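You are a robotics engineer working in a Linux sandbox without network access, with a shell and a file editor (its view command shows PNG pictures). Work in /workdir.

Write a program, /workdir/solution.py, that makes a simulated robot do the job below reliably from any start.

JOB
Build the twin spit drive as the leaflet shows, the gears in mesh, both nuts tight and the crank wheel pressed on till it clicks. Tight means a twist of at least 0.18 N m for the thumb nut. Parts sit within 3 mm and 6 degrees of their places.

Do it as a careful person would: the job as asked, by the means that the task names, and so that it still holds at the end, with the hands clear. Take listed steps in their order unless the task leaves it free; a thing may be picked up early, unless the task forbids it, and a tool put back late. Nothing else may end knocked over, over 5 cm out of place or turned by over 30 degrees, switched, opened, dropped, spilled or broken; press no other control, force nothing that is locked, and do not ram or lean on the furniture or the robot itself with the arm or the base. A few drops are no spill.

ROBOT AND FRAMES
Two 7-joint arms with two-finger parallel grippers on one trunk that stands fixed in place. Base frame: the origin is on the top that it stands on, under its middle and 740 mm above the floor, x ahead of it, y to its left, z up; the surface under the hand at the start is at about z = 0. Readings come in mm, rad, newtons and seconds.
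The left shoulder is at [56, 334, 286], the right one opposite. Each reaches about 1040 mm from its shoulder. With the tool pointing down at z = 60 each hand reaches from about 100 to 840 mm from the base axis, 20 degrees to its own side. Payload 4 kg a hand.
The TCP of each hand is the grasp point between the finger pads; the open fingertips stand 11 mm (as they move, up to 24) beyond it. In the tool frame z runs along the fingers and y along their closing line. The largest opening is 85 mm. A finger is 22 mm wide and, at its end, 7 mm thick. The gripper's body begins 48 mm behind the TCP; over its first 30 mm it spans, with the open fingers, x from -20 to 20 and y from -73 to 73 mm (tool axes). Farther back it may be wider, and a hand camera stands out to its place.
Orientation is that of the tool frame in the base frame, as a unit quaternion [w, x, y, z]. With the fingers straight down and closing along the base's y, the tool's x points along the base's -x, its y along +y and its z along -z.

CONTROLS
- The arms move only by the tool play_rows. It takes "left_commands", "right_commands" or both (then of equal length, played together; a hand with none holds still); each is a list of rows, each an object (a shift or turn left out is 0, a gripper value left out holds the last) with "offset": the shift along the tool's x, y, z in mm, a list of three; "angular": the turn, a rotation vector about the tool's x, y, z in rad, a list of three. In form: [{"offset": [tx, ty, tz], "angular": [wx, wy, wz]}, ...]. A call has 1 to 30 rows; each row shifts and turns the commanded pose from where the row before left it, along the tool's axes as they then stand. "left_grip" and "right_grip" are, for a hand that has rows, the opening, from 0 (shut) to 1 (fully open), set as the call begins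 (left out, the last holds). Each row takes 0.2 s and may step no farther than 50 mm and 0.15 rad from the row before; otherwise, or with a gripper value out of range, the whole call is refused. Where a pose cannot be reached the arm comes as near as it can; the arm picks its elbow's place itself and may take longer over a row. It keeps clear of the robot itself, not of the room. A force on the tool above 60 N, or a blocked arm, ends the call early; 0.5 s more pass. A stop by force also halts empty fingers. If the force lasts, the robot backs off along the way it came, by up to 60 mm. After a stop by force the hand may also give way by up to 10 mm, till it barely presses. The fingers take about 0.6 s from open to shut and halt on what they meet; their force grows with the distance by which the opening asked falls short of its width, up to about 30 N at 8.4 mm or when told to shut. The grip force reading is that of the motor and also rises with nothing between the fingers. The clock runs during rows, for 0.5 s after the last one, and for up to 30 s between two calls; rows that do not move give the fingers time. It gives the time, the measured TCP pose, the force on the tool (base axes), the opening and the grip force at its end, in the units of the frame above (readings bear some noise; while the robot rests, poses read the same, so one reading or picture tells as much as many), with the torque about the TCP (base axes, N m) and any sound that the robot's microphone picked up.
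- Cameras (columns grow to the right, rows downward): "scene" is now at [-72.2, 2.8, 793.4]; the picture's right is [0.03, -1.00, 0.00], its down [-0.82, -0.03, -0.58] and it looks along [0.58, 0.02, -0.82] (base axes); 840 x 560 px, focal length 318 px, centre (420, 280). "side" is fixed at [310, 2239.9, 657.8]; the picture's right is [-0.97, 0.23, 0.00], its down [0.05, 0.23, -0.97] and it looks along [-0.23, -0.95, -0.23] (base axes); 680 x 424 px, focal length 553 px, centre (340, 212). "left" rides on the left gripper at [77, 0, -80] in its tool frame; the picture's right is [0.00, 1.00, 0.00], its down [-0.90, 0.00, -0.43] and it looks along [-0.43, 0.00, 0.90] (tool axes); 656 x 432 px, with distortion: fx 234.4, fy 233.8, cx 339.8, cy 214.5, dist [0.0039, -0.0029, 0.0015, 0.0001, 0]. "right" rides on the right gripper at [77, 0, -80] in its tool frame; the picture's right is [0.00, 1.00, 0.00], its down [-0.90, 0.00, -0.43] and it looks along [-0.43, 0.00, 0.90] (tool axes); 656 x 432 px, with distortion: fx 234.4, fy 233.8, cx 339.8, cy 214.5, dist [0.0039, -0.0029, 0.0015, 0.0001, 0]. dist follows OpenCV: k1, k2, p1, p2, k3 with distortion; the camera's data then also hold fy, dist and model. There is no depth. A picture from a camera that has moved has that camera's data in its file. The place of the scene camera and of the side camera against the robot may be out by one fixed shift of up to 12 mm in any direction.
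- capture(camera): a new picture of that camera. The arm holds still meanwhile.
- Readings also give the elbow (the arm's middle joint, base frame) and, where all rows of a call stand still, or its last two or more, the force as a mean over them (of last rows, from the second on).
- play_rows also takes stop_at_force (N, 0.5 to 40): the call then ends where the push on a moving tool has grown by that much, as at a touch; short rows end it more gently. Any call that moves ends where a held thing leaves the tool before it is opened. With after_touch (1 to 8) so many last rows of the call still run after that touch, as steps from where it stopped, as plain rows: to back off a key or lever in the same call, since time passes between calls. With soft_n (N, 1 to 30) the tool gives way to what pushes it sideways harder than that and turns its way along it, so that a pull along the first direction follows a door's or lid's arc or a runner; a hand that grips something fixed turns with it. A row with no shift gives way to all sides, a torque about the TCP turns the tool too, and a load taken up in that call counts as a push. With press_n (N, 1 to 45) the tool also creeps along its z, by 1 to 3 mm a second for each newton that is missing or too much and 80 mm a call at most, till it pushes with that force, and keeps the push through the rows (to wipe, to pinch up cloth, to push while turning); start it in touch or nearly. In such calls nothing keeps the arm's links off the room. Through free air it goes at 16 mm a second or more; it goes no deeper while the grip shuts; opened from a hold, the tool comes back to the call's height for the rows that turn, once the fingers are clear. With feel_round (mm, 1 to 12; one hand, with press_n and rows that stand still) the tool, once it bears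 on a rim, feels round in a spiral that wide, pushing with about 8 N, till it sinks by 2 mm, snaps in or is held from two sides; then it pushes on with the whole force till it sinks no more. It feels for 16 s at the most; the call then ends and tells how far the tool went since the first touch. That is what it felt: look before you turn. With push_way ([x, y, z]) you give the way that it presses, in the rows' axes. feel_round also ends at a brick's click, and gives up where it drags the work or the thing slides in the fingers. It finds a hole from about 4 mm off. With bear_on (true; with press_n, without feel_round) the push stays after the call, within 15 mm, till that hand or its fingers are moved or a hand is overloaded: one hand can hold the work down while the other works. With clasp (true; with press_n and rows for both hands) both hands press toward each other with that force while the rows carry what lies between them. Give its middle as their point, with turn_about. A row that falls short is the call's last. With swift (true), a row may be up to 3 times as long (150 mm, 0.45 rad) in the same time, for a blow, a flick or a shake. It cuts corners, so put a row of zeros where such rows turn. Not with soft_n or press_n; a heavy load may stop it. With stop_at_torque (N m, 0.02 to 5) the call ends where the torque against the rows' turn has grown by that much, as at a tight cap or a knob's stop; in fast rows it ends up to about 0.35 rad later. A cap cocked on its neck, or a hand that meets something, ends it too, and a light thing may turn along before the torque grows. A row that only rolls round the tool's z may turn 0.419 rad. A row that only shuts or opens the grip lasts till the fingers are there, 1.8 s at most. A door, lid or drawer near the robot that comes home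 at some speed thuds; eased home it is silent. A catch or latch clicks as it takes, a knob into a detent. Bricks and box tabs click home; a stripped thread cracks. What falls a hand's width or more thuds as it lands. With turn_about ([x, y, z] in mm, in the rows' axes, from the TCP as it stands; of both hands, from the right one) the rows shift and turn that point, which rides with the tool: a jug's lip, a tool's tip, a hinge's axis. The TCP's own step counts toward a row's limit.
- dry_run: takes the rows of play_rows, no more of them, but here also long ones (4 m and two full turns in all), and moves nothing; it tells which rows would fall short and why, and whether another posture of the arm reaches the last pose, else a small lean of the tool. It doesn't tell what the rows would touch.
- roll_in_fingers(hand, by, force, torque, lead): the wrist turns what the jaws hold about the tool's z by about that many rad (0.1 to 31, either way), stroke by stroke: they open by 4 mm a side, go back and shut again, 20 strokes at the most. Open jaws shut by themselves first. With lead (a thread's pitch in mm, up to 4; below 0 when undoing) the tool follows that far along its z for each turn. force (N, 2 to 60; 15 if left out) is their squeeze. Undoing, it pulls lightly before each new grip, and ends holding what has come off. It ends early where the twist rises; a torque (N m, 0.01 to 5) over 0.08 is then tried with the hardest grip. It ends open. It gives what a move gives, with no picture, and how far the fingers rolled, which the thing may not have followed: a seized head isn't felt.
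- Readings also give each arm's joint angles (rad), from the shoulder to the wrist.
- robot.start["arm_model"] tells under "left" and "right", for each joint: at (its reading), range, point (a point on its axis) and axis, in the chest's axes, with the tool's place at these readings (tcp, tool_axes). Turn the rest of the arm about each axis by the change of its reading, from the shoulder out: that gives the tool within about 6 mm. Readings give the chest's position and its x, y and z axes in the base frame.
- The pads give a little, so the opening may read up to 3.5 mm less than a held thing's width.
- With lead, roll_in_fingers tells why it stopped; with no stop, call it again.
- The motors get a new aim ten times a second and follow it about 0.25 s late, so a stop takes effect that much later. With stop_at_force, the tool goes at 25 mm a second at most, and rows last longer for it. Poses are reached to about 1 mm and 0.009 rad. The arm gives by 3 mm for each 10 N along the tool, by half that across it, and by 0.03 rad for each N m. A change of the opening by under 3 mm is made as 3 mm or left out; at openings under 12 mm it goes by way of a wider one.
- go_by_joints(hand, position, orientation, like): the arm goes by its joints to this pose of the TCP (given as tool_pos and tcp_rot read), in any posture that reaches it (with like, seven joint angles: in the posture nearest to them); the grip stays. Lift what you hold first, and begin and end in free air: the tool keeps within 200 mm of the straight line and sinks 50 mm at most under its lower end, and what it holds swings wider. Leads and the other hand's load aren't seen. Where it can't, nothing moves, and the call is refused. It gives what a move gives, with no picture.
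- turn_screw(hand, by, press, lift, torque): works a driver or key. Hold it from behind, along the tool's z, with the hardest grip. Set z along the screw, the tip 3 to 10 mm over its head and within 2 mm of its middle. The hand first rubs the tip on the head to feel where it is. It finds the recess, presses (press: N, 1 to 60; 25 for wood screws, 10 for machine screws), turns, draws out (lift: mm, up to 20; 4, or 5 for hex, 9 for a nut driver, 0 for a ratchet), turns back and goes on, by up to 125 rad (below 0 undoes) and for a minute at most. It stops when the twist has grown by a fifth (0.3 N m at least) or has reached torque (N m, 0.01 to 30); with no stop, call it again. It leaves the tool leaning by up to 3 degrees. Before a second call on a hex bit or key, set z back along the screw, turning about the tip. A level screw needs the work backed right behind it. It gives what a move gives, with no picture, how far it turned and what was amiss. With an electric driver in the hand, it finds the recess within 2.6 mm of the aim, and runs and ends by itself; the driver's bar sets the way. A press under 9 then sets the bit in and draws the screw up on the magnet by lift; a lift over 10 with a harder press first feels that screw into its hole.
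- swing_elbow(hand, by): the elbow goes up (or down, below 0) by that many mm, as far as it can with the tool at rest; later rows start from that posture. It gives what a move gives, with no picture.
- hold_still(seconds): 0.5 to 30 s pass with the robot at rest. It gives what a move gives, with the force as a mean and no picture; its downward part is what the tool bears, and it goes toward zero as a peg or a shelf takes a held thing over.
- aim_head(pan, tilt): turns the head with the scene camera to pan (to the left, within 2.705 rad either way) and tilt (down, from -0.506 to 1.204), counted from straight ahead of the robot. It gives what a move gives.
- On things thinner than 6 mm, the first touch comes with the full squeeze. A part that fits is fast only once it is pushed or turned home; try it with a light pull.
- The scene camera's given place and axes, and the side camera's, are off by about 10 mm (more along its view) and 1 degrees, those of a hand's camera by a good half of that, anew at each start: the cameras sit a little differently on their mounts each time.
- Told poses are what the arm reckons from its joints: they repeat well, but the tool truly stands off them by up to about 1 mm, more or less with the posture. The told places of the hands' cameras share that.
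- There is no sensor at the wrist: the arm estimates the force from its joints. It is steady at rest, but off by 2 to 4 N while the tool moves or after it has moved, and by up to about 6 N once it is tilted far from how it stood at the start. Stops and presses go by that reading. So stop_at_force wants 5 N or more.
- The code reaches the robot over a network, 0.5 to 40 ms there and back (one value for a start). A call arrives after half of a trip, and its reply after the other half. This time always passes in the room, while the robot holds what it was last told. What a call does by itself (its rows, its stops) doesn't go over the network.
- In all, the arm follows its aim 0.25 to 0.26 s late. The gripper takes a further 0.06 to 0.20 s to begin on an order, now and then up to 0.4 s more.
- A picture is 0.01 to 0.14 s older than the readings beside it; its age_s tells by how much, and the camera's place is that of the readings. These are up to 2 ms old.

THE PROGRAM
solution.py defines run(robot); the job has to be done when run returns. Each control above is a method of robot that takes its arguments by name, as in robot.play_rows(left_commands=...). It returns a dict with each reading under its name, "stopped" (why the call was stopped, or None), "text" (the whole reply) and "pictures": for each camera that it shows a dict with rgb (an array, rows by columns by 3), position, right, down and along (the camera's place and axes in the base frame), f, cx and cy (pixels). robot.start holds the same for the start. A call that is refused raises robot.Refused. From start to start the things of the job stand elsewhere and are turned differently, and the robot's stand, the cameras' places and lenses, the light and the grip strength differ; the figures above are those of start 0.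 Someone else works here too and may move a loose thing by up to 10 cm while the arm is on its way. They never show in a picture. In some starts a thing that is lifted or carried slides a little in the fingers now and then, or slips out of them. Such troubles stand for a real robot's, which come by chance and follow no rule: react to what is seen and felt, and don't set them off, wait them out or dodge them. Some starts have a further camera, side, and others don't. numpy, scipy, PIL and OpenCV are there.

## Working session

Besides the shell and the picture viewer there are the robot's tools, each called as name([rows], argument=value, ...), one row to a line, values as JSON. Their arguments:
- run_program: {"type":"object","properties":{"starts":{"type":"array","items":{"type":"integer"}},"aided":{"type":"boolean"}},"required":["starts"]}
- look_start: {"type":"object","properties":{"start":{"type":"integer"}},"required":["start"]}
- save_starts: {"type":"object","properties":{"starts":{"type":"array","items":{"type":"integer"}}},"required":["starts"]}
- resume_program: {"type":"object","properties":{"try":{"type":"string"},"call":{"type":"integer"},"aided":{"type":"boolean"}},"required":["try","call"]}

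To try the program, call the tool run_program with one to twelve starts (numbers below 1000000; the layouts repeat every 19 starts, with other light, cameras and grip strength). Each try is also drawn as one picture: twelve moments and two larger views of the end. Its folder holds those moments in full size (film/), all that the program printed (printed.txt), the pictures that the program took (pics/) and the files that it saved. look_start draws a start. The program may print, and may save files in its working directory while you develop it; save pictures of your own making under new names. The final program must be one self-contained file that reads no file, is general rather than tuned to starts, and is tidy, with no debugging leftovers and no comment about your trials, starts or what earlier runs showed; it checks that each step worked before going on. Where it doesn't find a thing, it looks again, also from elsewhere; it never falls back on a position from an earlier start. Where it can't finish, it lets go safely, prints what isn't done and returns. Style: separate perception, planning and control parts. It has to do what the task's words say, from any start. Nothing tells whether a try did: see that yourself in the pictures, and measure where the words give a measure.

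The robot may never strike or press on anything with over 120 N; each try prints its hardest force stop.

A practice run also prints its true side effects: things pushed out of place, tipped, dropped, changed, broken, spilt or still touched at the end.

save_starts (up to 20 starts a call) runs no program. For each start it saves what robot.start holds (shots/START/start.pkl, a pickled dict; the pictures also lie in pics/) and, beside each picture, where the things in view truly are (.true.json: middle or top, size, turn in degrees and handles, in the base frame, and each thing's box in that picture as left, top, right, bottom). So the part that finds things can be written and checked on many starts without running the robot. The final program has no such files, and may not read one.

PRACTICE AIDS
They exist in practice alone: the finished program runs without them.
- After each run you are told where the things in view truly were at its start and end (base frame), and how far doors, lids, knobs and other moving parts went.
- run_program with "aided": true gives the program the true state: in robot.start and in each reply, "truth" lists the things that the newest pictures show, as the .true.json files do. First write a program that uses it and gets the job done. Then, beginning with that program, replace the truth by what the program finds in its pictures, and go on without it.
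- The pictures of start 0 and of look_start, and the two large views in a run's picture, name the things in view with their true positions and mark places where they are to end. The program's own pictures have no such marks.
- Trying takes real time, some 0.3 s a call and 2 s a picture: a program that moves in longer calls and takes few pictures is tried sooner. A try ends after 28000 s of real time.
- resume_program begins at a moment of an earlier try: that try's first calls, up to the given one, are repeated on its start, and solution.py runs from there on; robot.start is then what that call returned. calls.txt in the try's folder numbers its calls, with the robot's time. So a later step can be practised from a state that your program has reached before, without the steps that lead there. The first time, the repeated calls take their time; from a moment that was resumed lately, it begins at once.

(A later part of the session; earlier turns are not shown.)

```bash
cd /workdir && cat src/41_room.py src/42_plans.py
```

```text
def box_points(low, high, spacing):
    """Points on the faces of a box."""
    ticks = [np.linspace(a, b, int(np.ceil((b - a) / spacing)) + 1) for a, b in zip(low, high)]
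    grid = np.stack(np.meshgrid(*ticks), -1).reshape(-1, 3)
    return grid[((grid == grid.min(0)) | (grid == grid.max(0))).any(1)]


HAND_POINTS = np.concatenate([box_points(low, high, 14) for low, high in (
    ((-20, -64, -78), (20, 64, -50)), ((-38, -42, -160), (38, 42, -78)), ((-44, -44, -330), (44, 44, -160)),
    ((54, -23, -110), (100, 23, -68)), ((-63, -25, -137), (-36, 25, -88)), ((40, -48, -195), (88, 48, -135)))])
HAND_BALLS = np.array([[0, 0, -240, 56], [0, 0, -170, 56], [0, 0, -105, 62], [70, 0, -160, 50], [77, 0, -88, 38],
                       [0, 38, -40, 42], [0, -38, -40, 42], [0, 0, 5, 42]], float)
HEAD_POST = np.column_stack([np.linspace([-25, 0, 40], [-75, 0, 820], 12), np.full(12, 55)])
CLUTTER_TOP = 70.0      # nothing loose on the table but the leaflet stands higher


@functools.cache
def finger_points(opening):
    return np.concatenate([box_points(low, high, 3 if high[2] > -10 else 6) for low, high in finger_boxes(opening)])


def placed(points, p, R):
    """Points of the tool frame, for each of many tool poses."""
    return p[:, None] + points @ R.transpose(0, 2, 1)


class Heights:
    """How high the things on the table stand, for each square millimetre."""
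    CORNER, SIZE = np.array([-400, -1000]), (1700, 2000)

    def __init__(self, things, leaflet):
        self.top, self.grown = np.zeros(self.SIZE, np.float32), {}
        solids = [thing.pose(prism.corners()) for thing in things for prism in thing.kind.shape.solids]
        if leaflet is None:
            self.top += LEAFLET_SHEET[2, 2]
        else:
            for front in np.linspace(LEAFLET_SHEET[0], LEAFLET_SHEET[3], 28):
                solids.append(leaflet(box_corners(front - [10, 10, 0], [220, 106, front[2] + 10])))
        for corners in sorted(solids, key=lambda c: c[:, 2].max()):
            if leaflet is not None:
                outline = np.round((corners[:, :2] - self.CORNER)[:, ::-1] * 16).astype(np.int32)
                cv2.fillConvexPoly(self.top, cv2.convexHull(outline), float(corners[:, 2].max()), shift=4)

    def under(self, points, margin):
        """The greatest height within a margin round each point."""
        if margin not in self.grown:
            disc = cv2.getStructuringElement(cv2.MORPH_ELLIPSE, (2 * margin + 1,) * 2)
            self.grown[margin] = cv2.dilate(self.top, disc)
        cells = np.clip(np.round(points[..., :2] - self.CORNER).astype(int), 0, np.array(self.SIZE) - 1)
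        return self.grown[margin][cells[..., 0], cells[..., 1]]

    def room(self, points, margin):
        """How far each set of points stays above the things."""
        return (points[..., 2] - self.under(points, margin)).min(-1)


def arm_balls(model, q):
    """Balls that cover an arm, as centres with the radius last: those of its base, its links and its hand."""
    points, axes, R = model.forward(q)
    shoulder, elbow, wrist = (points[:, i] for i in (1, 3, 5))
    base = np.linspace(shoulder * [1, 1, 0], shoulder, 5, axis=1)[:, 1:]
    links = np.concatenate([np.linspace(shoulder, elbow, 9, axis=1)[:, 1:], np.linspace(elbow, wrist, 6, axis=1)[:, 1:]], 1)
    bulge = 16 * axes[:, [1] * 4 + [3] * 7 + [5] * 2]
    groups = ((base, 58), (np.concatenate([links + bulge, links - bulge], 1), 51),
              (placed(HAND_BALLS[:, :3], points[:, 7], R), HAND_BALLS[:, 3]))
    return [np.dstack([centres, np.broadcast_to(radii, centres.shape[:2])]) for centres, radii in groups]


def ball_gaps(balls, others):
    """The least gap between each set of balls and some balls that stand still."""
    gaps = (cdist(others[:, :3], balls[..., :3].reshape(-1, 3)) - others[:, 3:]).min(0)
    return (gaps.reshape(balls.shape[:2]) - balls[..., 3]).min(1)


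class ArmSpace:
    """Where one arm may go while the other stands still."""
    SWIVELS = np.array([0, -0.4, 0.4, -0.9, 0.9])

    def __init__(self, model, joints, other_balls, heights, leaflet):
        self.model, self.joints, self.heights, self.leaflet = model, np.array(joints, float), heights, leaflet
        self.fixed = np.concatenate([other_balls, HEAD_POST])

    def arm_room(self, q):
        """How far the arm stays from the leaflet, the table, the rest of the robot and itself."""
        base, links, hand = arm_balls(self.model, q)
        own = np.concatenate([base, links[:, 1:6:2]], 1)
        gaps = [ball_gaps(np.concatenate([links, hand], 1), self.fixed), links[..., 0].min(1) + 170,
                (norm(hand[:, :, None, :3] - own[:, None, :, :3]) - hand[..., 3:] - own[:, None, :, 3]).min((1, 2)),
                (links[..., 2] - links[..., 3]).min(1) - CLUTTER_TOP]
        if self.leaflet is None:
            outer = np.concatenate([links[:, 2:13], links[:, 15:]], 1)
            gaps.append((outer[..., 2] - outer[..., 3]).min(1) - LEAFLET_SHEET[2, 2])
        else:
            gaps.append((leaflet_distance(self.leaflet, links[..., :3]) - links[..., 3]).min(1))
        return np.min(gaps, 0)

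    def travel_room(self, q, carried):
        """The room of the arm, and of the hand and what it carries above all that stands on the table."""
        points, _, R = self.model.forward(q)
        moved = placed(np.concatenate([HAND_POINTS[::3], carried]), points[:, 7], R)
        above = np.minimum(self.heights.room(moved, 22) - 8, moved[..., 2].min(1) - CLUTTER_TOP)
        return np.minimum(self.arm_room(q), above)

    def strain(self, q):
        """How awkward postures are: near a limit, stretched out, low in the elbow or near other things."""
        room, margin = self.arm_room(q), self.model.margin(q)
        cost = (3 * ramp(margin, 0.4, 0.1) + 3 * ramp(np.abs(q[:, 3]), 0.7, 0.2) + 2 * ramp(np.abs(q[:, 5]), 0.4, 0.1)
                + 2 * ramp(room, 40, 8) + (700 - self.model.forward(q)[0][:, 3, 2]) / 250)
        return np.where((room > 8) & (margin > 0.06), cost, np.inf)

    def best_postures(self, p, R, rise):
        """For tool poses that are reached by a straight move from p + rise: the posture there, and its cost."""
        joints, costs = np.zeros((len(p), 7)), np.full(len(p), np.inf)
        q, which = self.model.postures(p, R, self.SWIVELS)
        if len(q):
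            above, ok = self.model.settle(q, (p + rise)[which], R[which], 4)
            change = np.abs(above - self.joints)
            cost = np.maximum(self.strain(q), self.strain(above)) + 0.3 * change.max(1) + 0.15 * change[:, :6].sum(1)
            cost[~ok | (np.abs(above - q).max(1) > 0.9)] = np.inf
            for i in np.argsort(-cost):
                joints[which[i]], costs[which[i]] = above[i], cost[i]
        return joints, costs

    def route(self, goal, carried, seed=0):
        """Postures that lead to the goal by straight moves of the joints, or None."""
        ends = np.array([self.joints, goal])
        slack = min(0.0, self.travel_room(ends, carried).min() - 1)
        if not seed and self._passable(*ends, carried, slack):
            return [goal]
        points, _, R = self.model.forward(ends)
        nodes, chance = [ends], np.random.default_rng(seed)
        for lift in (0, 40, 100, 180, 260):
            raised, _ = self.model.settle(ends, points[:, 7] + lift * Z, R)
            nodes.append(np.linspace(*raised, 5)[(lift == 0):5 - (lift == 0)])
        nodes.append(np.concatenate(nodes)[chance.integers(0, 25, 250)] + chance.normal(0, 0.45, (250, 7)))
        nodes = np.concatenate(nodes)
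        usable = (self.model.margin(nodes) > 0.08) & (self.travel_room(nodes, carried) > slack)
        usable[:2] = True
        nodes = nodes[usable][:110]
        lengths = np.abs(nodes[:, None] - nodes).max(2) + 0.1 * norm(nodes[:, None] - nodes) + 0.3
        lengths[0, 1] = lengths[1, 0] = 0
        checked = set()
        for _ in range(600):
            before = dijkstra(lengths, indices=1, return_predecessors=True)[1]
            path = [0]
            while path[-1] not in (1, -9999):
                path.append(before[path[-1]])
            if path[-1] != 1:
                return None
            for a, b in itertools.pairwise(path):
                if (a, b) not in checked and not self._passable(nodes[a], nodes[b], carried, slack):
                    lengths[a, b] = lengths[b, a] = 0
                    break
                checked.add((a, b))
            else:
                return list(nodes[path[1:]])
        return None

    def _passable(self, a, b, carried, slack):
        q = np.linspace(a, b, int(norm(b - a) / 0.07) + 3)
        tcp = self.model.forward(q)[0][:, 7]
        strays = norm(tcp - np.linspace(tcp[0], tcp[-1], len(q))).max() > 160
        sinks = tcp[:, 2].min() < tcp[[0, -1], 2].min() - 35
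        return not strays and not sinks and self.travel_room(q, carried).min() > slack


# ======================================================================================
# Planning: grips, places and views
# ======================================================================================

SPINS = np.linspace(0, 2 * np.pi, 24, endpoint=False)
PITCHES = np.radians([0, 12, -12, 24, -24, 36, -36, 45, -45, 55, 65])
CARRY_HEIGHT = 88.0


@dataclass
class Approach:
    """A tool pose, and the place and posture from which a straight move leads to it."""
    hand: str
    tool: Pose
    hover: Pose
    joints: np.ndarray
    opening: float
    cost: float


@functools.cache
def grips(kind):
    """The ways to hold a kind of part, each as the tool's pose in the part's frame before any spin, with a cost."""
    found = []
    for pitch, (rank, level), side in itertools.product(PITCHES, enumerate(kind.grip_levels), (-6, 0, 4)):
        if abs(pitch) < (0.3, 0.0, 0.7)[np.sign(side) + 1]:
            continue
        R = pointing_down(0.0, pitch)
        crossing = level + (11 + side) * abs(np.sin(pitch))
        tool = Pose(Z * crossing - R @ [side * np.sign(pitch), 0, fingertip(kind.width)], R)
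        contact = min(kind.grip_top - max(crossing, 0), (11 - side) / max(abs(np.sin(pitch)), 1e-6))
        near = tool(np.concatenate([HAND_POINTS, finger_points(round(kind.width + 8))]))
        if contact > 5.5 and kind.shape.distance(near).min() > 1.0:
            found.append((tool, 3 * abs(pitch) + 0.4 * rank + 1.5 * ramp(contact, 11, 5)))
    return found


def stacked(poses):
    return np.array([pose.p for pose in poses]), np.array([pose.R for pose in poses])


class Planner:
    """Chooses hands, grips and views for the table as it is known. One arm works while the other rests."""

    def __init__(self, models, table, joints):
        """joints(hand) gives an arm's present posture."""
        self.models, self.table, self.joints, self.rests = models, table, joints, {}

    def heights(self, without=None):
        return Heights([thing for thing in self.table.things if thing is not without], self.table.leaflet)

    def space(self, hand, heights, other_joints=None):
        other = HANDS[1 - HANDS.index(hand)]
        balls = arm_balls(self.models[other], self.rest(other) if other_joints is None else other_joints)
        return ArmSpace(self.models[hand], self.joints(hand), np.concatenate(balls, 1)[0], heights, self.table.leaflet)

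    def rest(self, hand):
        """A posture high up and out to the arm's own side."""
        if hand not in self.rests:
            model = self.models[hand]
            place = np.array([330, 560 * np.sign(model.shoulder[1]), 370])
            space = ArmSpace(model, self.joints(hand), np.zeros((0, 4)), None, None)
            p, R = stacked([Pose(place, pointing_down(yaw)) for yaw in SPINS])
            joints, costs = space.best_postures(p, R, 0 * p)
            self.rests[hand] = joints[costs.argmin()]
        return self.rests[hand]

    def route(self, hand, goal, carried, seed=0, without=None):
        other = HANDS[1 - HANDS.index(hand)]
        return self.space(hand, self.heights(without), self.joints(other)).route(goal, carried, seed)

    def _rate(self, hand, heights, tools, width, openings, lowest):
        """Approaches for tool poses at which the fingers work at that width and open wider on the way.
        lowest: the height of the lowest point of the fingers or of their load at each pose."""
        p, R = stacked(tools)
        ways = unit(Z - R[:, :, 1] * R[:, 2, 1:2])
        costs, chosen = np.full(len(p), np.inf), np.zeros(len(p))
        level = np.flatnonzero(ways[:, 2] > 0.88)
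        for extra, opening in zip((0.0, 1.2), openings):
            cost = np.full(len(p), np.inf)
            cost[level] = extra + self._finger_cost(heights, p[level], R[level], ways[level], width, opening)
            costs, chosen = np.minimum(costs, cost), np.where(cost < costs, opening, chosen)
        fit = np.flatnonzero(np.isfinite(costs))
        rise = ways * (np.maximum(CARRY_HEIGHT - lowest, 35) / ways[:, 2].clip(0.5))[:, None]
        for share in (0, 0.5, 1):
            fit = fit[heights.room(placed(HAND_POINTS, p[fit] + share * rise[fit], R[fit]), 10) > 4]
        joints, strain = self.space(hand, heights).best_postures(p[fit], R[fit], rise[fit])
        approaches = [None] * len(p)
        for i, q, more in zip(fit, joints, strain):
            if np.isfinite(more):
                approaches[i] = Approach(hand, tools[i], tools[i].shifted(rise[i]), q, chosen[i], costs[i] + more)
        return approaches

    @staticmethod
    def _finger_cost(heights, p, R, ways, width, opening):
        points = np.concatenate([finger_points(round(w)) for w in (width, opening)])
        points = placed(points[points[:, 2] > -30], p, R)
        sweeps = (0,) if ways[:, 2].min(initial=1) > 0.999 else (0, 12, 28)
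        tight, near, wide = (np.min([heights.room(points + s * ways[:, None], margin) for s in sweeps], 0)
                             for margin in (1, 3, 6))
        return np.where(tight > 1.2, 3.0 * (near < 1.2) + 1.0 * (wide < 1.2), np.inf)

    def _setdowns(self, hand, heights, kind, held, seats):
        """Approaches that bring a part, held in each of several ways, to each of the seats."""
        tools = [seat @ hold.inverse() for hold in held for seat in seats]
        lowest = np.tile([seat.p[2] - 4 for seat in seats], len(held))
        found = self._rate(hand, heights, tools, kind.width, (kind.width + 12, kind.width + 7), lowest)
        return [min(filter(None, found[i:i + len(seats)]), key=lambda a: a.cost, default=None)
                for i in range(0, len(found), len(seats))]

    def place(self, hand, thing, held, seats):
        return self._setdowns(hand, self.heights(thing), thing.kind, [held], seats)[0]

    def pick(self, thing, seats, hands=HANDS, straight=False):
        """The best grip on a part from which it can be set on one of the seats, or None.
        straight: the tool has to lie along the part's axis."""
        kind, heights, best = thing.kind, self.heights(thing), None
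        faces = [thing.pose] + [thing.pose @ kind.flip] * (kind.reversible and thing.pose.tilt > 1.0)
        spins = (0, np.pi) if kind is BRIDGE else SPINS
        for hand in hands:
            for steepest, flattest in ((0.0, -1.0), (0.45, 0.0), (np.pi, 0.45))[:1 if straight else 3]:
                options = [(tool, cost) for tool, cost in grips(kind)
                           if flattest < np.arccos(np.clip(-tool.R[2, 2], -1, 1)) <= steepest + 1e-6]
                if not options or (best and best.cost < min(cost for _, cost in options)):
                    continue
                setdowns = self._setdowns(hand, heights, kind, [tool.inverse() for tool, _ in options], seats)
                tries = [(face.spun(spin) @ tool, cost + setdown.cost) for (tool, cost), setdown in zip(options, setdowns)
                         if setdown for face in faces for spin in spins]
                tries = [(tool, cost) for tool, cost in tries if tool.R[2, 2] < -0.35]
                if not tries:
                    continue
                lowest = np.full(len(tries), thing.corners[:, 2].min())
                found = self._rate(hand, heights, [tool for tool, _ in tries], kind.width,
                                   (kind.width + 18, kind.width + 10), lowest)
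                for approach, (tool, cost) in zip(found, tries):
                    if approach:
                        approach.cost += cost + 1.5 * np.arccos(min(1.0, -tool.R[2, 2])) + 4 * abs(tool.R[2, 1])
                        best = approach if best is None or approach.cost < best.cost else best
        return best

    def touch(self, hands, tools, opening):
        """The best of several tool poses for working with empty fingers at that opening, or None."""
        heights = self.heights()
        lowest = np.array([tool.p[2] - 45 for tool in tools])
        found = [a for hand in hands for a in self._rate(hand, heights, tools, opening, (opening,), lowest)]
        return min(filter(None, found), key=lambda a: a.cost, default=None)

    def look(self, cameras, points, distances, used=()):
        """Where one of the hands' cameras sees most of the points, from another side than the used places.
        cameras: a view by each of those hands."""
        heights, centre, best = self.heights(), (points.min(0) + points.max(0)) / 2, None
        tools, costs = [], []
        for yaw, pitch, aside, far in itertools.product(
                SPINS[::2], (0, 0.3, -0.3, -0.6, 0.6), (0, -0.4, 0.4), distances):
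            R = pointing_down(yaw, pitch)
            aim = R @ unit([-0.1, aside, 1])
            tools.append(Pose(centre - far * aim - R @ CAMERA_MOUNT.p, R))
            alike = [ramp(norm(aim - unit(centre - eye)), 0.55, 0.15) for eye in used]
            costs.append(4 * (1 + aim[2]) + 0.5 * abs(pitch) + 2.5 * np.log(far / distances[0]) + 4 * sum(alike))
        p, R = stacked(tools)
        hand_points = placed(np.concatenate([HAND_POINTS[::3], finger_points(85)[::9]]), p, R)
        free = np.flatnonzero((heights.room(hand_points, 22) > 20) & (hand_points[..., 2].min(1) > CARRY_HEIGHT))
        for hand, camera in cameras.items():
            cost = np.array([costs[i] + 12 * (1 - camera.would_show(tools[i], points).mean()) for i in free])
            order = np.argsort(cost)[:200]
            chosen = free[order]
            joints, strain = self.space(hand, heights).best_postures(p[chosen], R[chosen], 0 * p[chosen])
            for i, q, total in zip(chosen, joints, cost[order] + strain):
                if np.isfinite(total) and (best is None or total < best.cost):
                    best = Approach(hand, tools[i], tools[i], q, 85.0, total)
        return best
```

```bash
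cd /workdir && cat dev/common.py dev/mock.py dev/p1.py dev/explib2.py plot_layouts.py
```

```text
import glob,pickle,sys,os,json,time
_src=''.join(open(f).read() for f in sorted(glob.glob('/workdir/src/*.py')))
open('/tmp/allsrc.py','w').write(_src)
sys.path.insert(0,'/tmp');sys.path.insert(0,'/workdir')
from allsrc import *
np.set_printoptions(precision=3,suppress=True,linewidth=170)
def draw(view,items,centre=None,size=45,out=300,gamma=.7):
    """items: (shape,pose,colour); crop round a 3D centre, size in mm"""
    im=(255*(view.rgb[...,::-1]/255.)**gamma).astype('u1')
    if centre is None: k=out;o=np.zeros(2);W,H=int(im.shape[1]*k),int(im.shape[0]*k)
    else:
        c=view.project(np.array(centre,float));h=size*view.scale(np.array(centre,float));k=out/(2*h);o=c-h;W=H=out
    im=cv2.warpAffine(im,np.array([[k,0,-o[0]*k],[0,k,-o[1]*k]]),(W,H),flags=cv2.INTER_CUBIC)
    for sh,po,col in items:
        pts=sh.edges(po.local(view.pose.p))[0] if hasattr(sh,'edges') else np.array(sh,float)
        pts=po(pts);pts=pts[view.shows(pts)]
        for u in (view.project(pts)-o)*k: cv2.circle(im,(int(u[0]*16),int(u[1]*16)),12,col,-1,cv2.LINE_AA,4)
    return im
def sheet(ims,cols,name='v/a.png'):
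    H=max(i.shape[0] for i in ims);W=max(i.shape[1] for i in ims)
    ims=[cv2.copyMakeBorder(i,0,H-i.shape[0],0,W-i.shape[1],0) for i in ims]
    ims=list(ims)+[np.zeros_like(ims[0])]*(-len(ims)%cols)
    cv2.imwrite('/workdir/'+name,np.vstack([np.hstack(ims[i:i+cols]) for i in range(0,len(ims),cols)]))
def label(im,t):
    cv2.putText(im,str(t),(3,14),0,.45,(0,0,0),3);cv2.putText(im,str(t),(3,14),0,.45,(0,255,255),1);return im
def joint_fit(views,items,lens=None,reaches=(4,3,2,2)):
    """items: list of [make(params)->Shape, params, pose, give]; fits shape parameters too"""
    for reach in reaches:
        sizes=[len(i[1])+6 for i in items];off=np.r_[0,np.cumsum(sizes)]
        M=[]
        for k,(mk,par,pose,give) in enumerate(items):
            sh=mk(par)
            for v in views:
                m=match_edges(v,sh,pose,reach)
                if len(m.points)<10: continue
                # derivative of the points by the shape parameters, through the nearest outline point
                def cloud(s): 
                    return np.concatenate([np.c_[p.outline+p.centre,np.full(len(p.outline),z)] for p in s.prisms for z in (p.low,p.high)])
                base=cloud(sh);idx=norm(m.points[:,None]-base[None]).argmin(1)
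                D=np.stack([(cloud(mk(np.array(par)+1e-3*e))-base)[idx]/1e-3 for e in np.eye(len(par))],-1) if len(par) else np.zeros((len(idx),3,0))
                M.append((k,m,D))
        def res(x):
            out=[]
            for k,m,D in M:
                y=x[off[k]:off[k+1]];po=items[k][2].nudged(y[:6])
                cam=m.view.told.nudged(m.view.lens.error+x[-6:]) if lens is m.view.lens else None
                out.append(((m.view.project(po(m.points+D@y[6:]),cam)-m.pixels)*m.normals).sum(1))
            return np.concatenate(out)
        sig=np.concatenate([np.r_[np.maximum(i[3],1e-5),np.full(len(i[1]),2.)] for i in items]+[[10,10,10,.02,.02,.02]])
        x,C=descend(res,np.zeros(off[-1]+6),np.concatenate([m.weights for _,m,_ in M]),.5*reach,lambda x:x/sig)
        r=res(x)
        for k,i in enumerate(items):
            y=x[off[k]:off[k+1]];i[2]=i[2].nudged(y[:6]);i[1]=np.array(i[1])+y[6:]
        if lens: lens.error=lens.error+x[-6:]
    print('median miss',np.median(np.abs(r)),len(r),lens.error if lens else '')
    for i in items: print('  ',i[2].p,round(np.degrees(i[2].yaw),2),round(np.degrees(i[2].tilt),2),i[1])
from common import *
import plot_layouts as pl
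KINDS={k.name:k for k in(GEAR_BOARD,BRIDGE_BOARD,DRIVE_GEAR,SPIT_GEAR,IDLER,SLEEVE,BRIDGE,NUT,CRANK)};KINDS['spit drive plate']=PLATE
class Tab: pass
def truth_table(s,rng=None):
    rng=rng or np.random.default_rng(s)
    T=Tab();T.things=[];T.leaflet=None;seen=[]
    for t in pl.things(s)+[u for u in pl.things((s+19)%38) if u['name'] not in [w['name'] for w in pl.things(s)]]:
        c=np.array(t['centre'],float);R=turn(Z*np.radians(t['yaw']))
        if t['name']=='spit drive leaflet': T.leaflet=Pose(c*[1,1,0],R)
        k=KINDS.get(t['name'])
        if k is None: continue
        if t['tilt']>1: R=turn(heading(rng.uniform(0,6.28))*np.radians(t['tilt']))@R
        if k in(PLATE,GEAR_BOARD,BRIDGE_BOARD): th=Thing(k,Pose(c*[1,1,0],R))
        else:
            th=Thing(k,Pose(c-R@(Z*k.height/2),R))
            if t['tilt']<=1: th.pose=th.pose.at_height(t['foot_top_z'][0])
        T.things.append(th)
    return T
def models_of(s):
    st=pickle.load(open(f'/workdir/shots/{s}/start.pkl','rb'))
    chest=Pose(st['chest position'],np.array(st['chest axes']).T)
    return st,{h:ArmModel(st['arm_model'][h],chest) for h in HANDS}
from mock import *
for k in (DRIVE_GEAR,IDLER,SLEEVE,BRIDGE,NUT,CRANK): print(k.name,len(grips(k)),sorted({round(np.degrees(np.arcsin(t.R[2,0]))) for t,c in grips(k)}))
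for s in map(int,sys.argv[1:]):
    st,M=models_of(s);T=truth_table(s);J={h:np.array(st[h+'_joint angles']) for h in HANDS}
    P=Planner(M,T,J.get);plate=[t for t in T.things if t.kind is PLATE][0].pose
    out=[];t0=time.time();tt=0
    def go(h,q,carried,wo=None):
        global tt
        o=HANDS[1-HANDS.index(h)];n=''
        for hh,qq,c in((o,P.rest(o),finger_points(85)[::9]),(h,q,carried)):
            if np.abs(J[hh]-qq).max()<.01: continue
            r=P.route(hh,qq,c,without=wo if hh==h else None)
            if r is None: n+='X'
            else:
                n+=str(len(r));tt+=np.abs(np.diff([J[hh]]+r,axis=0)).max(1).sum()/.35
            J[hh]=qq
        return n
    steps=[(DRIVE_GEAR,DRIVE_PIN,15)]+[(k,p,z) for k,ps,z in((SPIT_GEAR,SPIT_PINS,15),(IDLER,IDLER_PINS,15),(SLEEVE,STUDS,15),(BRIDGE,[DRIVE_PIN],40),(NUT,STUDS,48),(CRANK,[DRIVE_PIN],53)) for p in ps]
    for k,pin,z in steps:
        seat=plate@Pose([*pin,z]);seats=[seat.spun(a) for a in ((0,np.pi) if k is BRIDGE else SPINS)]
        c=[t for t in T.things if t.kind is k and not t.fitted]
        if not c: out.append(k.name[:5]+' absent');continue
        th=c[0];a=P.pick(th,seats,straight=k is NUT);tag=''
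        if a is None and k is NUT: a=P.pick(th,seats);tag='STAGE'
        if a is None: out.append(k.name[:5]+f' NONE({np.degrees(th.pose.tilt):.0f})');th.fitted=True;th.pose=seat;continue
        face=th.pose if (a.tool.inverse()@th.pose).R[2,2]<0 else th.pose@k.flip
        held=a.tool.inverse()@face
        n=go(a.hand,a.joints,finger_points(round(a.opening))[::9])
        b=P.place(a.hand,th,held,seats)
        if b: n+='/'+go(a.hand,b.joints,np.concatenate([finger_points(round(k.width))[::9],held(k.shape.corners[::5])]),th)
        out.append(f"{k.name[:5]} {a.hand[0]}{tag} c{a.cost:.1f} p{np.degrees(np.arccos(min(1,-held.R[2,2]))):.0f} t{np.degrees(np.pi-a.tool.tilt):.0f} r{n}"+('' if b else ' NOPLACE'))
        th.fitted=True;th.pose=seat
    print(s,round(time.time()-t0),'s travel',round(tt),' | '.join(out),flush=True)
import time,pickle
np.set_printoptions(precision=2,suppress=True,linewidth=150)
def q2R(q): return Rotation.from_quat([q[1],q[2],q[3],q[0]]).as_matrix()
def R2q(R):
    q=Rotation.from_matrix(R).as_quat(); return [float(q[3]),float(q[0]),float(q[1]),float(q[2])]
class Lab:
    def __init__(s,robot):
        s.robot=robot;s.r=dict(robot.start);s.shots=[];s.L={h:Lens() for h in HANDS}
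        S=robot.start
        m=S.get('arm_model') or pickle.load(open('/workdir/shots/16/start.pkl','rb'))['arm_model']
        s.A={h:ArmModel(m[h],Pose(S['chest position'])) for h in HANDS}
    def call(s,n,**k):
        r=getattr(s.robot,n)(**k);s.r.update(r);return r
    def pose(s,h): return Pose(s.r[h+'_tool_pos'],q2R(s.r[h+'_tcp_rot']))
    def go(s,h,P):
        A=s.A[h];q0=np.array(s.r[h+'_joint angles'])
        q,w=A.postures(P.p[None],P.R[None],np.linspace(-.6,.6,5))
        el=A.forward(q)[0][:,3,2]
        c=-el/30+np.abs(q-q0)[:,:6].sum(1)*.3+(A.margin(q)<.2)*10+(q[:,1]<0)*5+(q[:,5]<0)*5
        s.call('go_by_joints',hand=h,position=P.p.tolist(),orientation=R2q(P.R),like=q[c.argmin()].tolist())
    def move(s,h,*Ps,step=30,still=1,grip=None,**k):
        cur=s.pose(h);rows=[]
        for P in Ps:
            d,a=cur.gap(P);n=max(1,int(np.ceil(max(d/step,a/.14))))
            dl=[cur.towards(P,i/n) for i in range(n+1)]
            for a,b in zip(dl,dl[1:]):
                e=a.inverse()@b;rows.append({'offset':e.p.tolist(),'angular':turn_vector(e.R).tolist()})
            cur=P
        rows+=[{}]*still
        if grip is not None:k[h+'_grip']=float(grip/85)
        for i in range(0,len(rows),30):
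            r=s.call('play_rows',**{h+'_commands':rows[i:i+30]},**k)
            if r['stopped']:break
        return r
    def grip(s,h,w): return s.call('play_rows',**{h+'_commands':[{}],h+'_grip':float(w/85)})
    def say(s,h,tag,r=None):
        print(tag,np.array(s.r[h+'_tool_pos']),'F',s.r[h+'_force'],'M',s.r[h+'_moment'],'w',s.r[h+'_grip_width'],s.r[h+'_finger_force'],'t',s.r['clock'],(s.r['stopped'] or '')[:70], [l for l in s.r['text'].split('\n') if not l.startswith(('left_','right_','clock','chest','head','truth','left joints','right joints','stopped'))][:6] if r else '')
    def look(s,h,tag):
        r=s.robot.capture(camera=h);s.shots.append((tag,h,r,{k:v for k,v in s.r.items() if k not in('pictures','arm_model')}))
        return View(r['pictures'][h],s.L[h],s.r[h+'_grip_width'])
    def save(s): pickle.dump(s.shots,open('shots.pkl','wb'))
import json,pickle,numpy as np,cv2,glob
def things(s):
    out=[]
    for c in ['scene','right','left','side']:
        try: T=json.load(open(f'shots/{s}/pics/000_{c}.true.json'))['things']
        except: continue
        for t in T:
            if not any(o['name']==t['name'] and o['centre']==t['centre'] for o in out): out.append(t)
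    return out
if __name__=='__main__':
  ims=[]
  col={'spit drive plate':(0,130,0),'spit gear':(150,150,150),'idler gear':(0,200,255),'drive gear':(0,0,255),'spacer sleeve':(0,0,0),'bearing bridge':(120,120,120),'thumb nut':(0,120,180),'crank wheel':(80,0,80),'spit drive leaflet':(0,180,180),'bridge board':(255,100,0),'gear board':(255,100,0)}
  for s in range(20):
    im=np.full((380,480,3),255,np.uint8)
    P=lambda x,y:(int(240-y*.3),int(310-x*.3))
    T=things(s)
    for t in T:
        x,y,z=t['centre'];a=np.radians(t['yaw']);w,h=t['size'][:2]
        c=col.get(t['name'],(255,0,255))
        if w<70:
            cv2.circle(im,P(x,y),int(w*.15)+1,c,-1 if t['tilt']<3 else 1)
        else:
            pts=[P(x+np.cos(a)*i*w/2-np.sin(a)*j*h/2,y+np.sin(a)*i*w/2+np.cos(a)*j*h/2) for i,j in[(1,1),(1,-1),(-1,-1),(-1,1)]]
            cv2.polylines(im,[np.array(pts)],True,c,1)
    for y in(330,-330): cv2.circle(im,P(60,y),15,(0,0,0),2)
    cv2.circle(im,P(0,0),3,(0,0,0),2)
    cv2.putText(im,f'{s} n={len(T)}',(5,20),0,.7,(0,0,255),2)
    cv2.rectangle(im,(0,0),(479,379),(0,0,0))
    ims.append(im)
    print(s,[(t['name'],t['tilt']) for t in T if t['tilt']>2 ],[t['name'] for t in T if t['name'] not in col])
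  cv2.imwrite('v/layouts.png',np.vstack([np.hstack(ims[i*4:i*4+4]) for i in range(5)]))
```

View /workdir/start0/pics/000_scene.png

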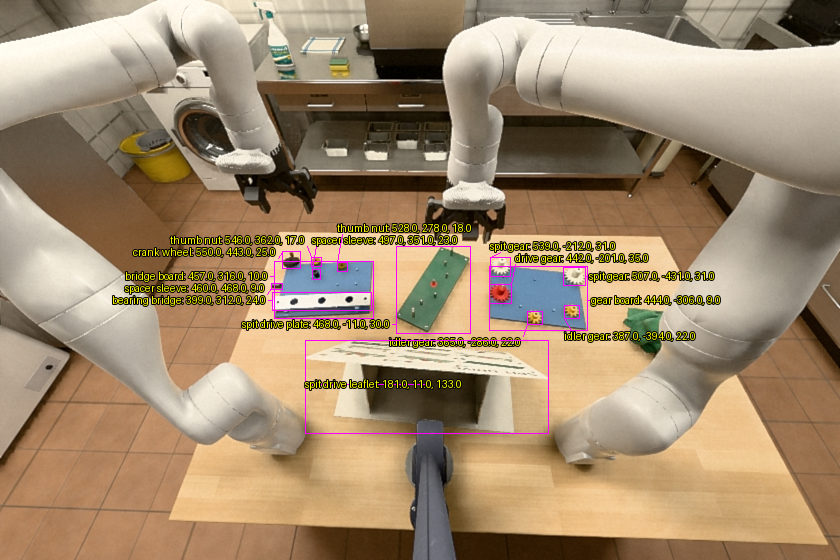

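View /workdir/v/layouts.png

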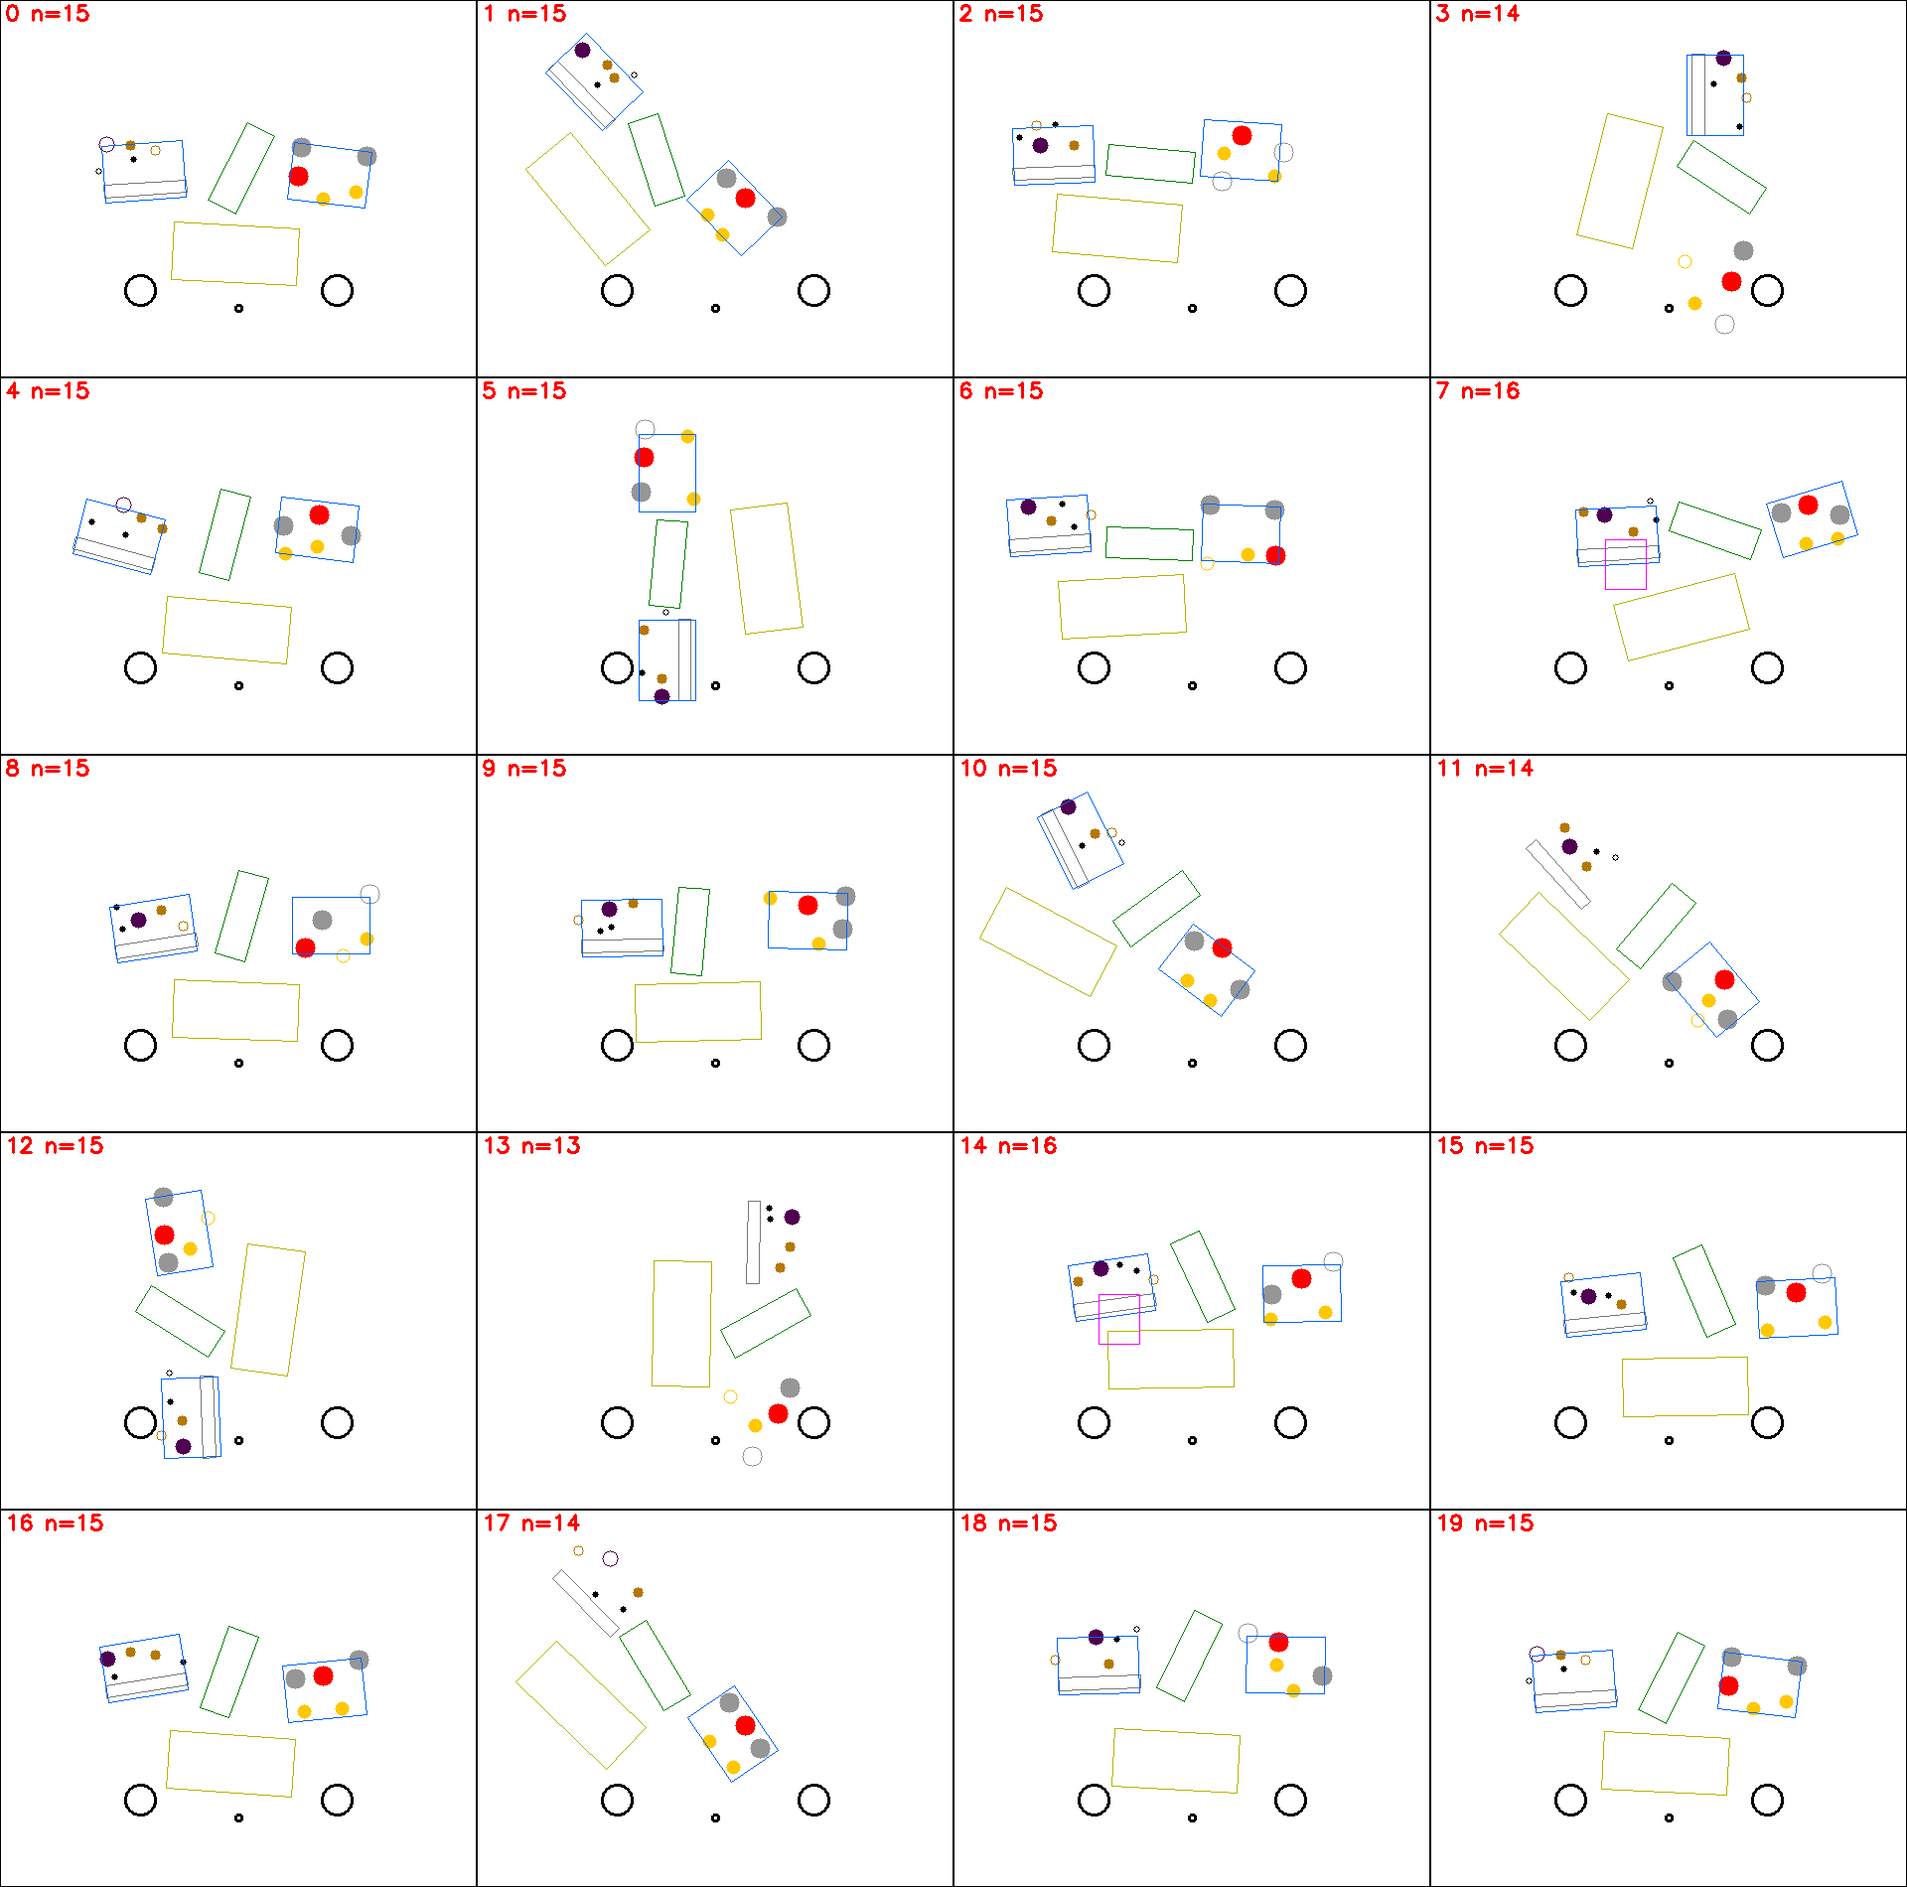

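```bash
cd /workdir/ && cat dev/p3.py; (cd /workdir; PYTHONPATH=dev timeout 560 python dev/p1.py 0 1 3 5 10 11 12 13 17 > /tmp/p1a.txt 2>&1 &  PYTHONPATH=dev timeout 560 python dev/p1.py 2 4 6 7 8 9 14 15 18 > /tmp/p1b.txt 2>&1; wait); cat /tmp/p1a.txt; tail -n +7 /tmp/p1b.txt
```

```text
from mock import *
ims=[]
for s in range(38):
    st,M=models_of(s);T=truth_table(s)
    if T.leaflet is None: continue
    P=[t for t in T.things if t.kind is PLATE][0].pose
    for h in HANDS:
        v=View(st['pictures'][h],Lens(),85.)
        top=T.leaflet(np.linspace(LEAFLET_SHEET[2],LEAFLET_SHEET[3],10))
        if v.shows(top).mean()<.3 or v.shows(P(PLATE_OUTLINE.corners)).mean()<.6: continue
        p,a=calibrate([v],P)
        if a<.6: continue
        im=v.rgb[...,::-1].copy()
        for y,col in((38,(255,0,255)),(70,(0,0,255))):
            S=LEAFLET_SHEET.copy();S[2:,1]=y
            pts=np.concatenate([np.linspace(S[i],S[(i+1)%4],60) for i in range(4)])
            for u in v.project(T.leaflet(pts)): cv2.circle(im,(int(u[0]),int(u[1])),1,col,-1)
        ims.append(label(im,f'{s} {h}'))
print(len(ims));sheet(ims[:4],2)
Traceback (most recent call last):
  File "/workdir/dev/p1.py", line 1, in <module>
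    from mock import *
  File "/workdir/dev/mock.py", line 1, in <module>
    from common import *
  File "/workdir/dev/common.py", line 5, in <module>
    from allsrc import *
  File "/tmp/allsrc.py", line 11, in <module>
    import cv2
ModuleNotFoundError: No module named 'cv2'
    from allsrc import *
  File "/tmp/allsrc.py", line 11, in <module>
    import cv2
ModuleNotFoundError: No module named 'cv2'
```

```bash
cd /workdir/; echo $PYTHONPATH; export OMP_NUM_THREADS=1 OPENBLAS_NUM_THREADS=1; (timeout 560 python dev/p1.py 0 1 3 5 10 11 12 13 17 > /tmp/p1a.txt 2>&1 &  timeout 560 python dev/p1.py 2 4 6 7 8 9 14 15 18 > /tmp/p1b.txt 2>&1; wait); cat /tmp/p1a.txt; tail -n +7 /tmp/p1b.txt
```

```text
drive gear 60 [-45, -36, -24, -12, 0, 12, 24, 36, 45, 55, 65]
idler gear 20 [-45, -36, -24, -12, 0, 12, 24, 36, 45, 55, 65]
spacer sleeve 62 [-45, -36, -24, -12, 0, 12, 24, 36, 45, 55, 65]
bearing bridge 21 [-36, -24, -12, 0, 12, 24, 36, 45, 55]
thumb nut 30 [-45, -36, -24, -12, 0, 12, 24, 36, 45, 55, 65]
crank wheel 20 [-45, -36, -24, -12, 0, 12, 24, 36, 45, 55, 65]
0 39 s travel 73 drive r c1.5 p0 t0 r11/1 | spit  r c1.4 p0 t0 r1/1 | spit  r c1.4 p0 t0 r1/1 | idler r c3.4 p0 t0 r1/1 | idler r c3.9 p12 t12 r1/1 | space l c15.3 p45 t45 r12/2 | space l c4.6 p0 t0 r1/1 | beari l c3.6 p0 t0 r1/1 | thumb l c2.4 p0 t9 r1/1 | thumb l c2.8 p0 t0 r1/1 | crank l c3.4 p0 t23 r1/1
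1 46 s travel 56 drive l c2.2 p0 t0 r11/1 | spit  l c1.6 p0 t0 r1/1 | spit  l c2.3 p0 t0 r1/1 | idler l c2.4 p0 t0 r1/1 | idler l c2.4 p0 t0 r1/1 | space l c5.2 p12 t12 r1/1 | space NONE(90) | beari l c4.6 p12 t12 r1/1 | thumb lSTAGE c5.1 p12 t12 r1/1 | thumb lSTAGE c6.4 p24 t24 r1/1 | crank l c7.4 p24 t24 r1/1
3 56 s travel 87 drive l c3.7 p12 t12 r11/1 | spit  l c3.2 p12 t4 r2/2 | spit  l c3.8 p12 t12 r1/1 | idler r c18.6 p65 t65 r22/2 | idler r c4.3 p0 t24 r1/1 | space r c4.8 p12 t12 r1/1 | space r c3.3 p0 t0 r1/1 | beari r c4.1 p12 t12 r1/2 | thumb rSTAGE c4.5 p12 t15 r1/1 | thumb r c7.6 p0 t0 r1/1 | crank r c5.1 p24 t24 r1/1
5 48 s travel 103 drive l c3.2 p12 t12 r21/1 | spit  l c4.0 p12 t26 r1/1 | spit  l c2.1 p0 t0 r1/1 | idler l c5.9 p24 t24 r1/1 | idler l c3.0 p0 t0 r1/1 | space r c15.8 p65 t27 r12/2 | space r c14.0 p45 t45 r2/3 | beari r c4.2 p0 t0 r2/1 | thumb r c3.1 p0 t0 r1/1 | thumb r c4.5 p0 t0 r1/3 | crank r c3.2 p0 t0 r2/3
10 42 s travel 76 drive r c1.8 p0 t0 r11/1 | spit  l c3.7 p0 t0 r22/1 | spit  l c1.3 p0 t0 r1/1 | idler l c2.5 p0 t0 r1/1 | idler l c2.3 p0 t0 r1/1 | space l c10.0 p45 t45 r1/1 | space l c4.2 p0 t0 r1/1 | beari l c3.3 p0 t0 r1/1 | thumb l c5.5 p0 t0 r1/1 | thumb lSTAGE c9.1 p24 t9 r1/1 | crank l c5.2 p24 t24 r1/1
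11 40 s travel 77 drive l c3.3 p0 t0 r12/1 | spit  l c1.8 p0 t0 r1/1 | spit  l c1.4 p0 t0 r1/1 | idler l c2.4 p0 t0 r1/1 | idler l c3.3 p0 t22 r1/1 | space l c3.0 p0 t0 r1/1 | space r c10.6 p45 t45 r12/1 | beari l c4.2 p0 t0 r12/2 | thumb l c2.0 p0 t0 r1/1 | thumb lSTAGE c4.3 p12 t12 r1/1 | crank l c2.1 p0 t0 r1/1
12 45 s travel 110 drive l c2.1 p0 t0 r21/1 | spit  l c4.0 p24 t24 r1/1 | spit  l c1.5 p0 t0 r1/1 | idler l c7.1 p36 t11 r1/2 | idler l c3.0 p0 t0 r1/1 | space r c6.1 p12 t12 r12/1 | space l c19.8 p65 t27 r21/2 | beari r c5.7 p12 t12 r22/2 | thumb NONE(48) | thumb rSTAGE c4.7 p24 t24 r1/1 | crank r c3.4 p0 t0 r2/2
13 50 s travel 74 drive l c3.5 p12 t12 r11/1 | spit  l c5.4 p0 t17 r2/2 | spit  l c4.0 p12 t12 r1/1 | idler l c3.3 p0 t0 r1/1 | idler l c4.5 p12 t9 r1/1 | space r c6.4 p12 t12 r21/1 | space r c4.0 p12 t12 r1/1 | beari r c2.8 p0 t0 r1/1 | thumb r c1.8 p0 t0 r1/1 | thumb r c1.7 p0 t0 r1/1 | crank r c3.1 p0 t0 r1/1
17 37 s travel 56 drive l c3.1 p0 t0 r11/1 | spit  l c1.7 p0 t0 r1/1 | spit  l c1.3 p0 t0 r1/1 | idler l c2.3 p0 t0 r1/1 | idler l c2.2 p0 t0 r1/1 | space l c3.7 p12 t12 r1/1 | space l c5.2 p12 t12 r1/1 | beari l c3.8 p12 t12 r1/1 | thumb l c5.7 p0 t0 r1/1 | thumb NONE(48) | crank l c8.4 p45 t26 r1/2
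    np.set_printoptions(precision=3,suppress=True,linewidth=170)
    ^^
NameError: name 'np' is not defined
```

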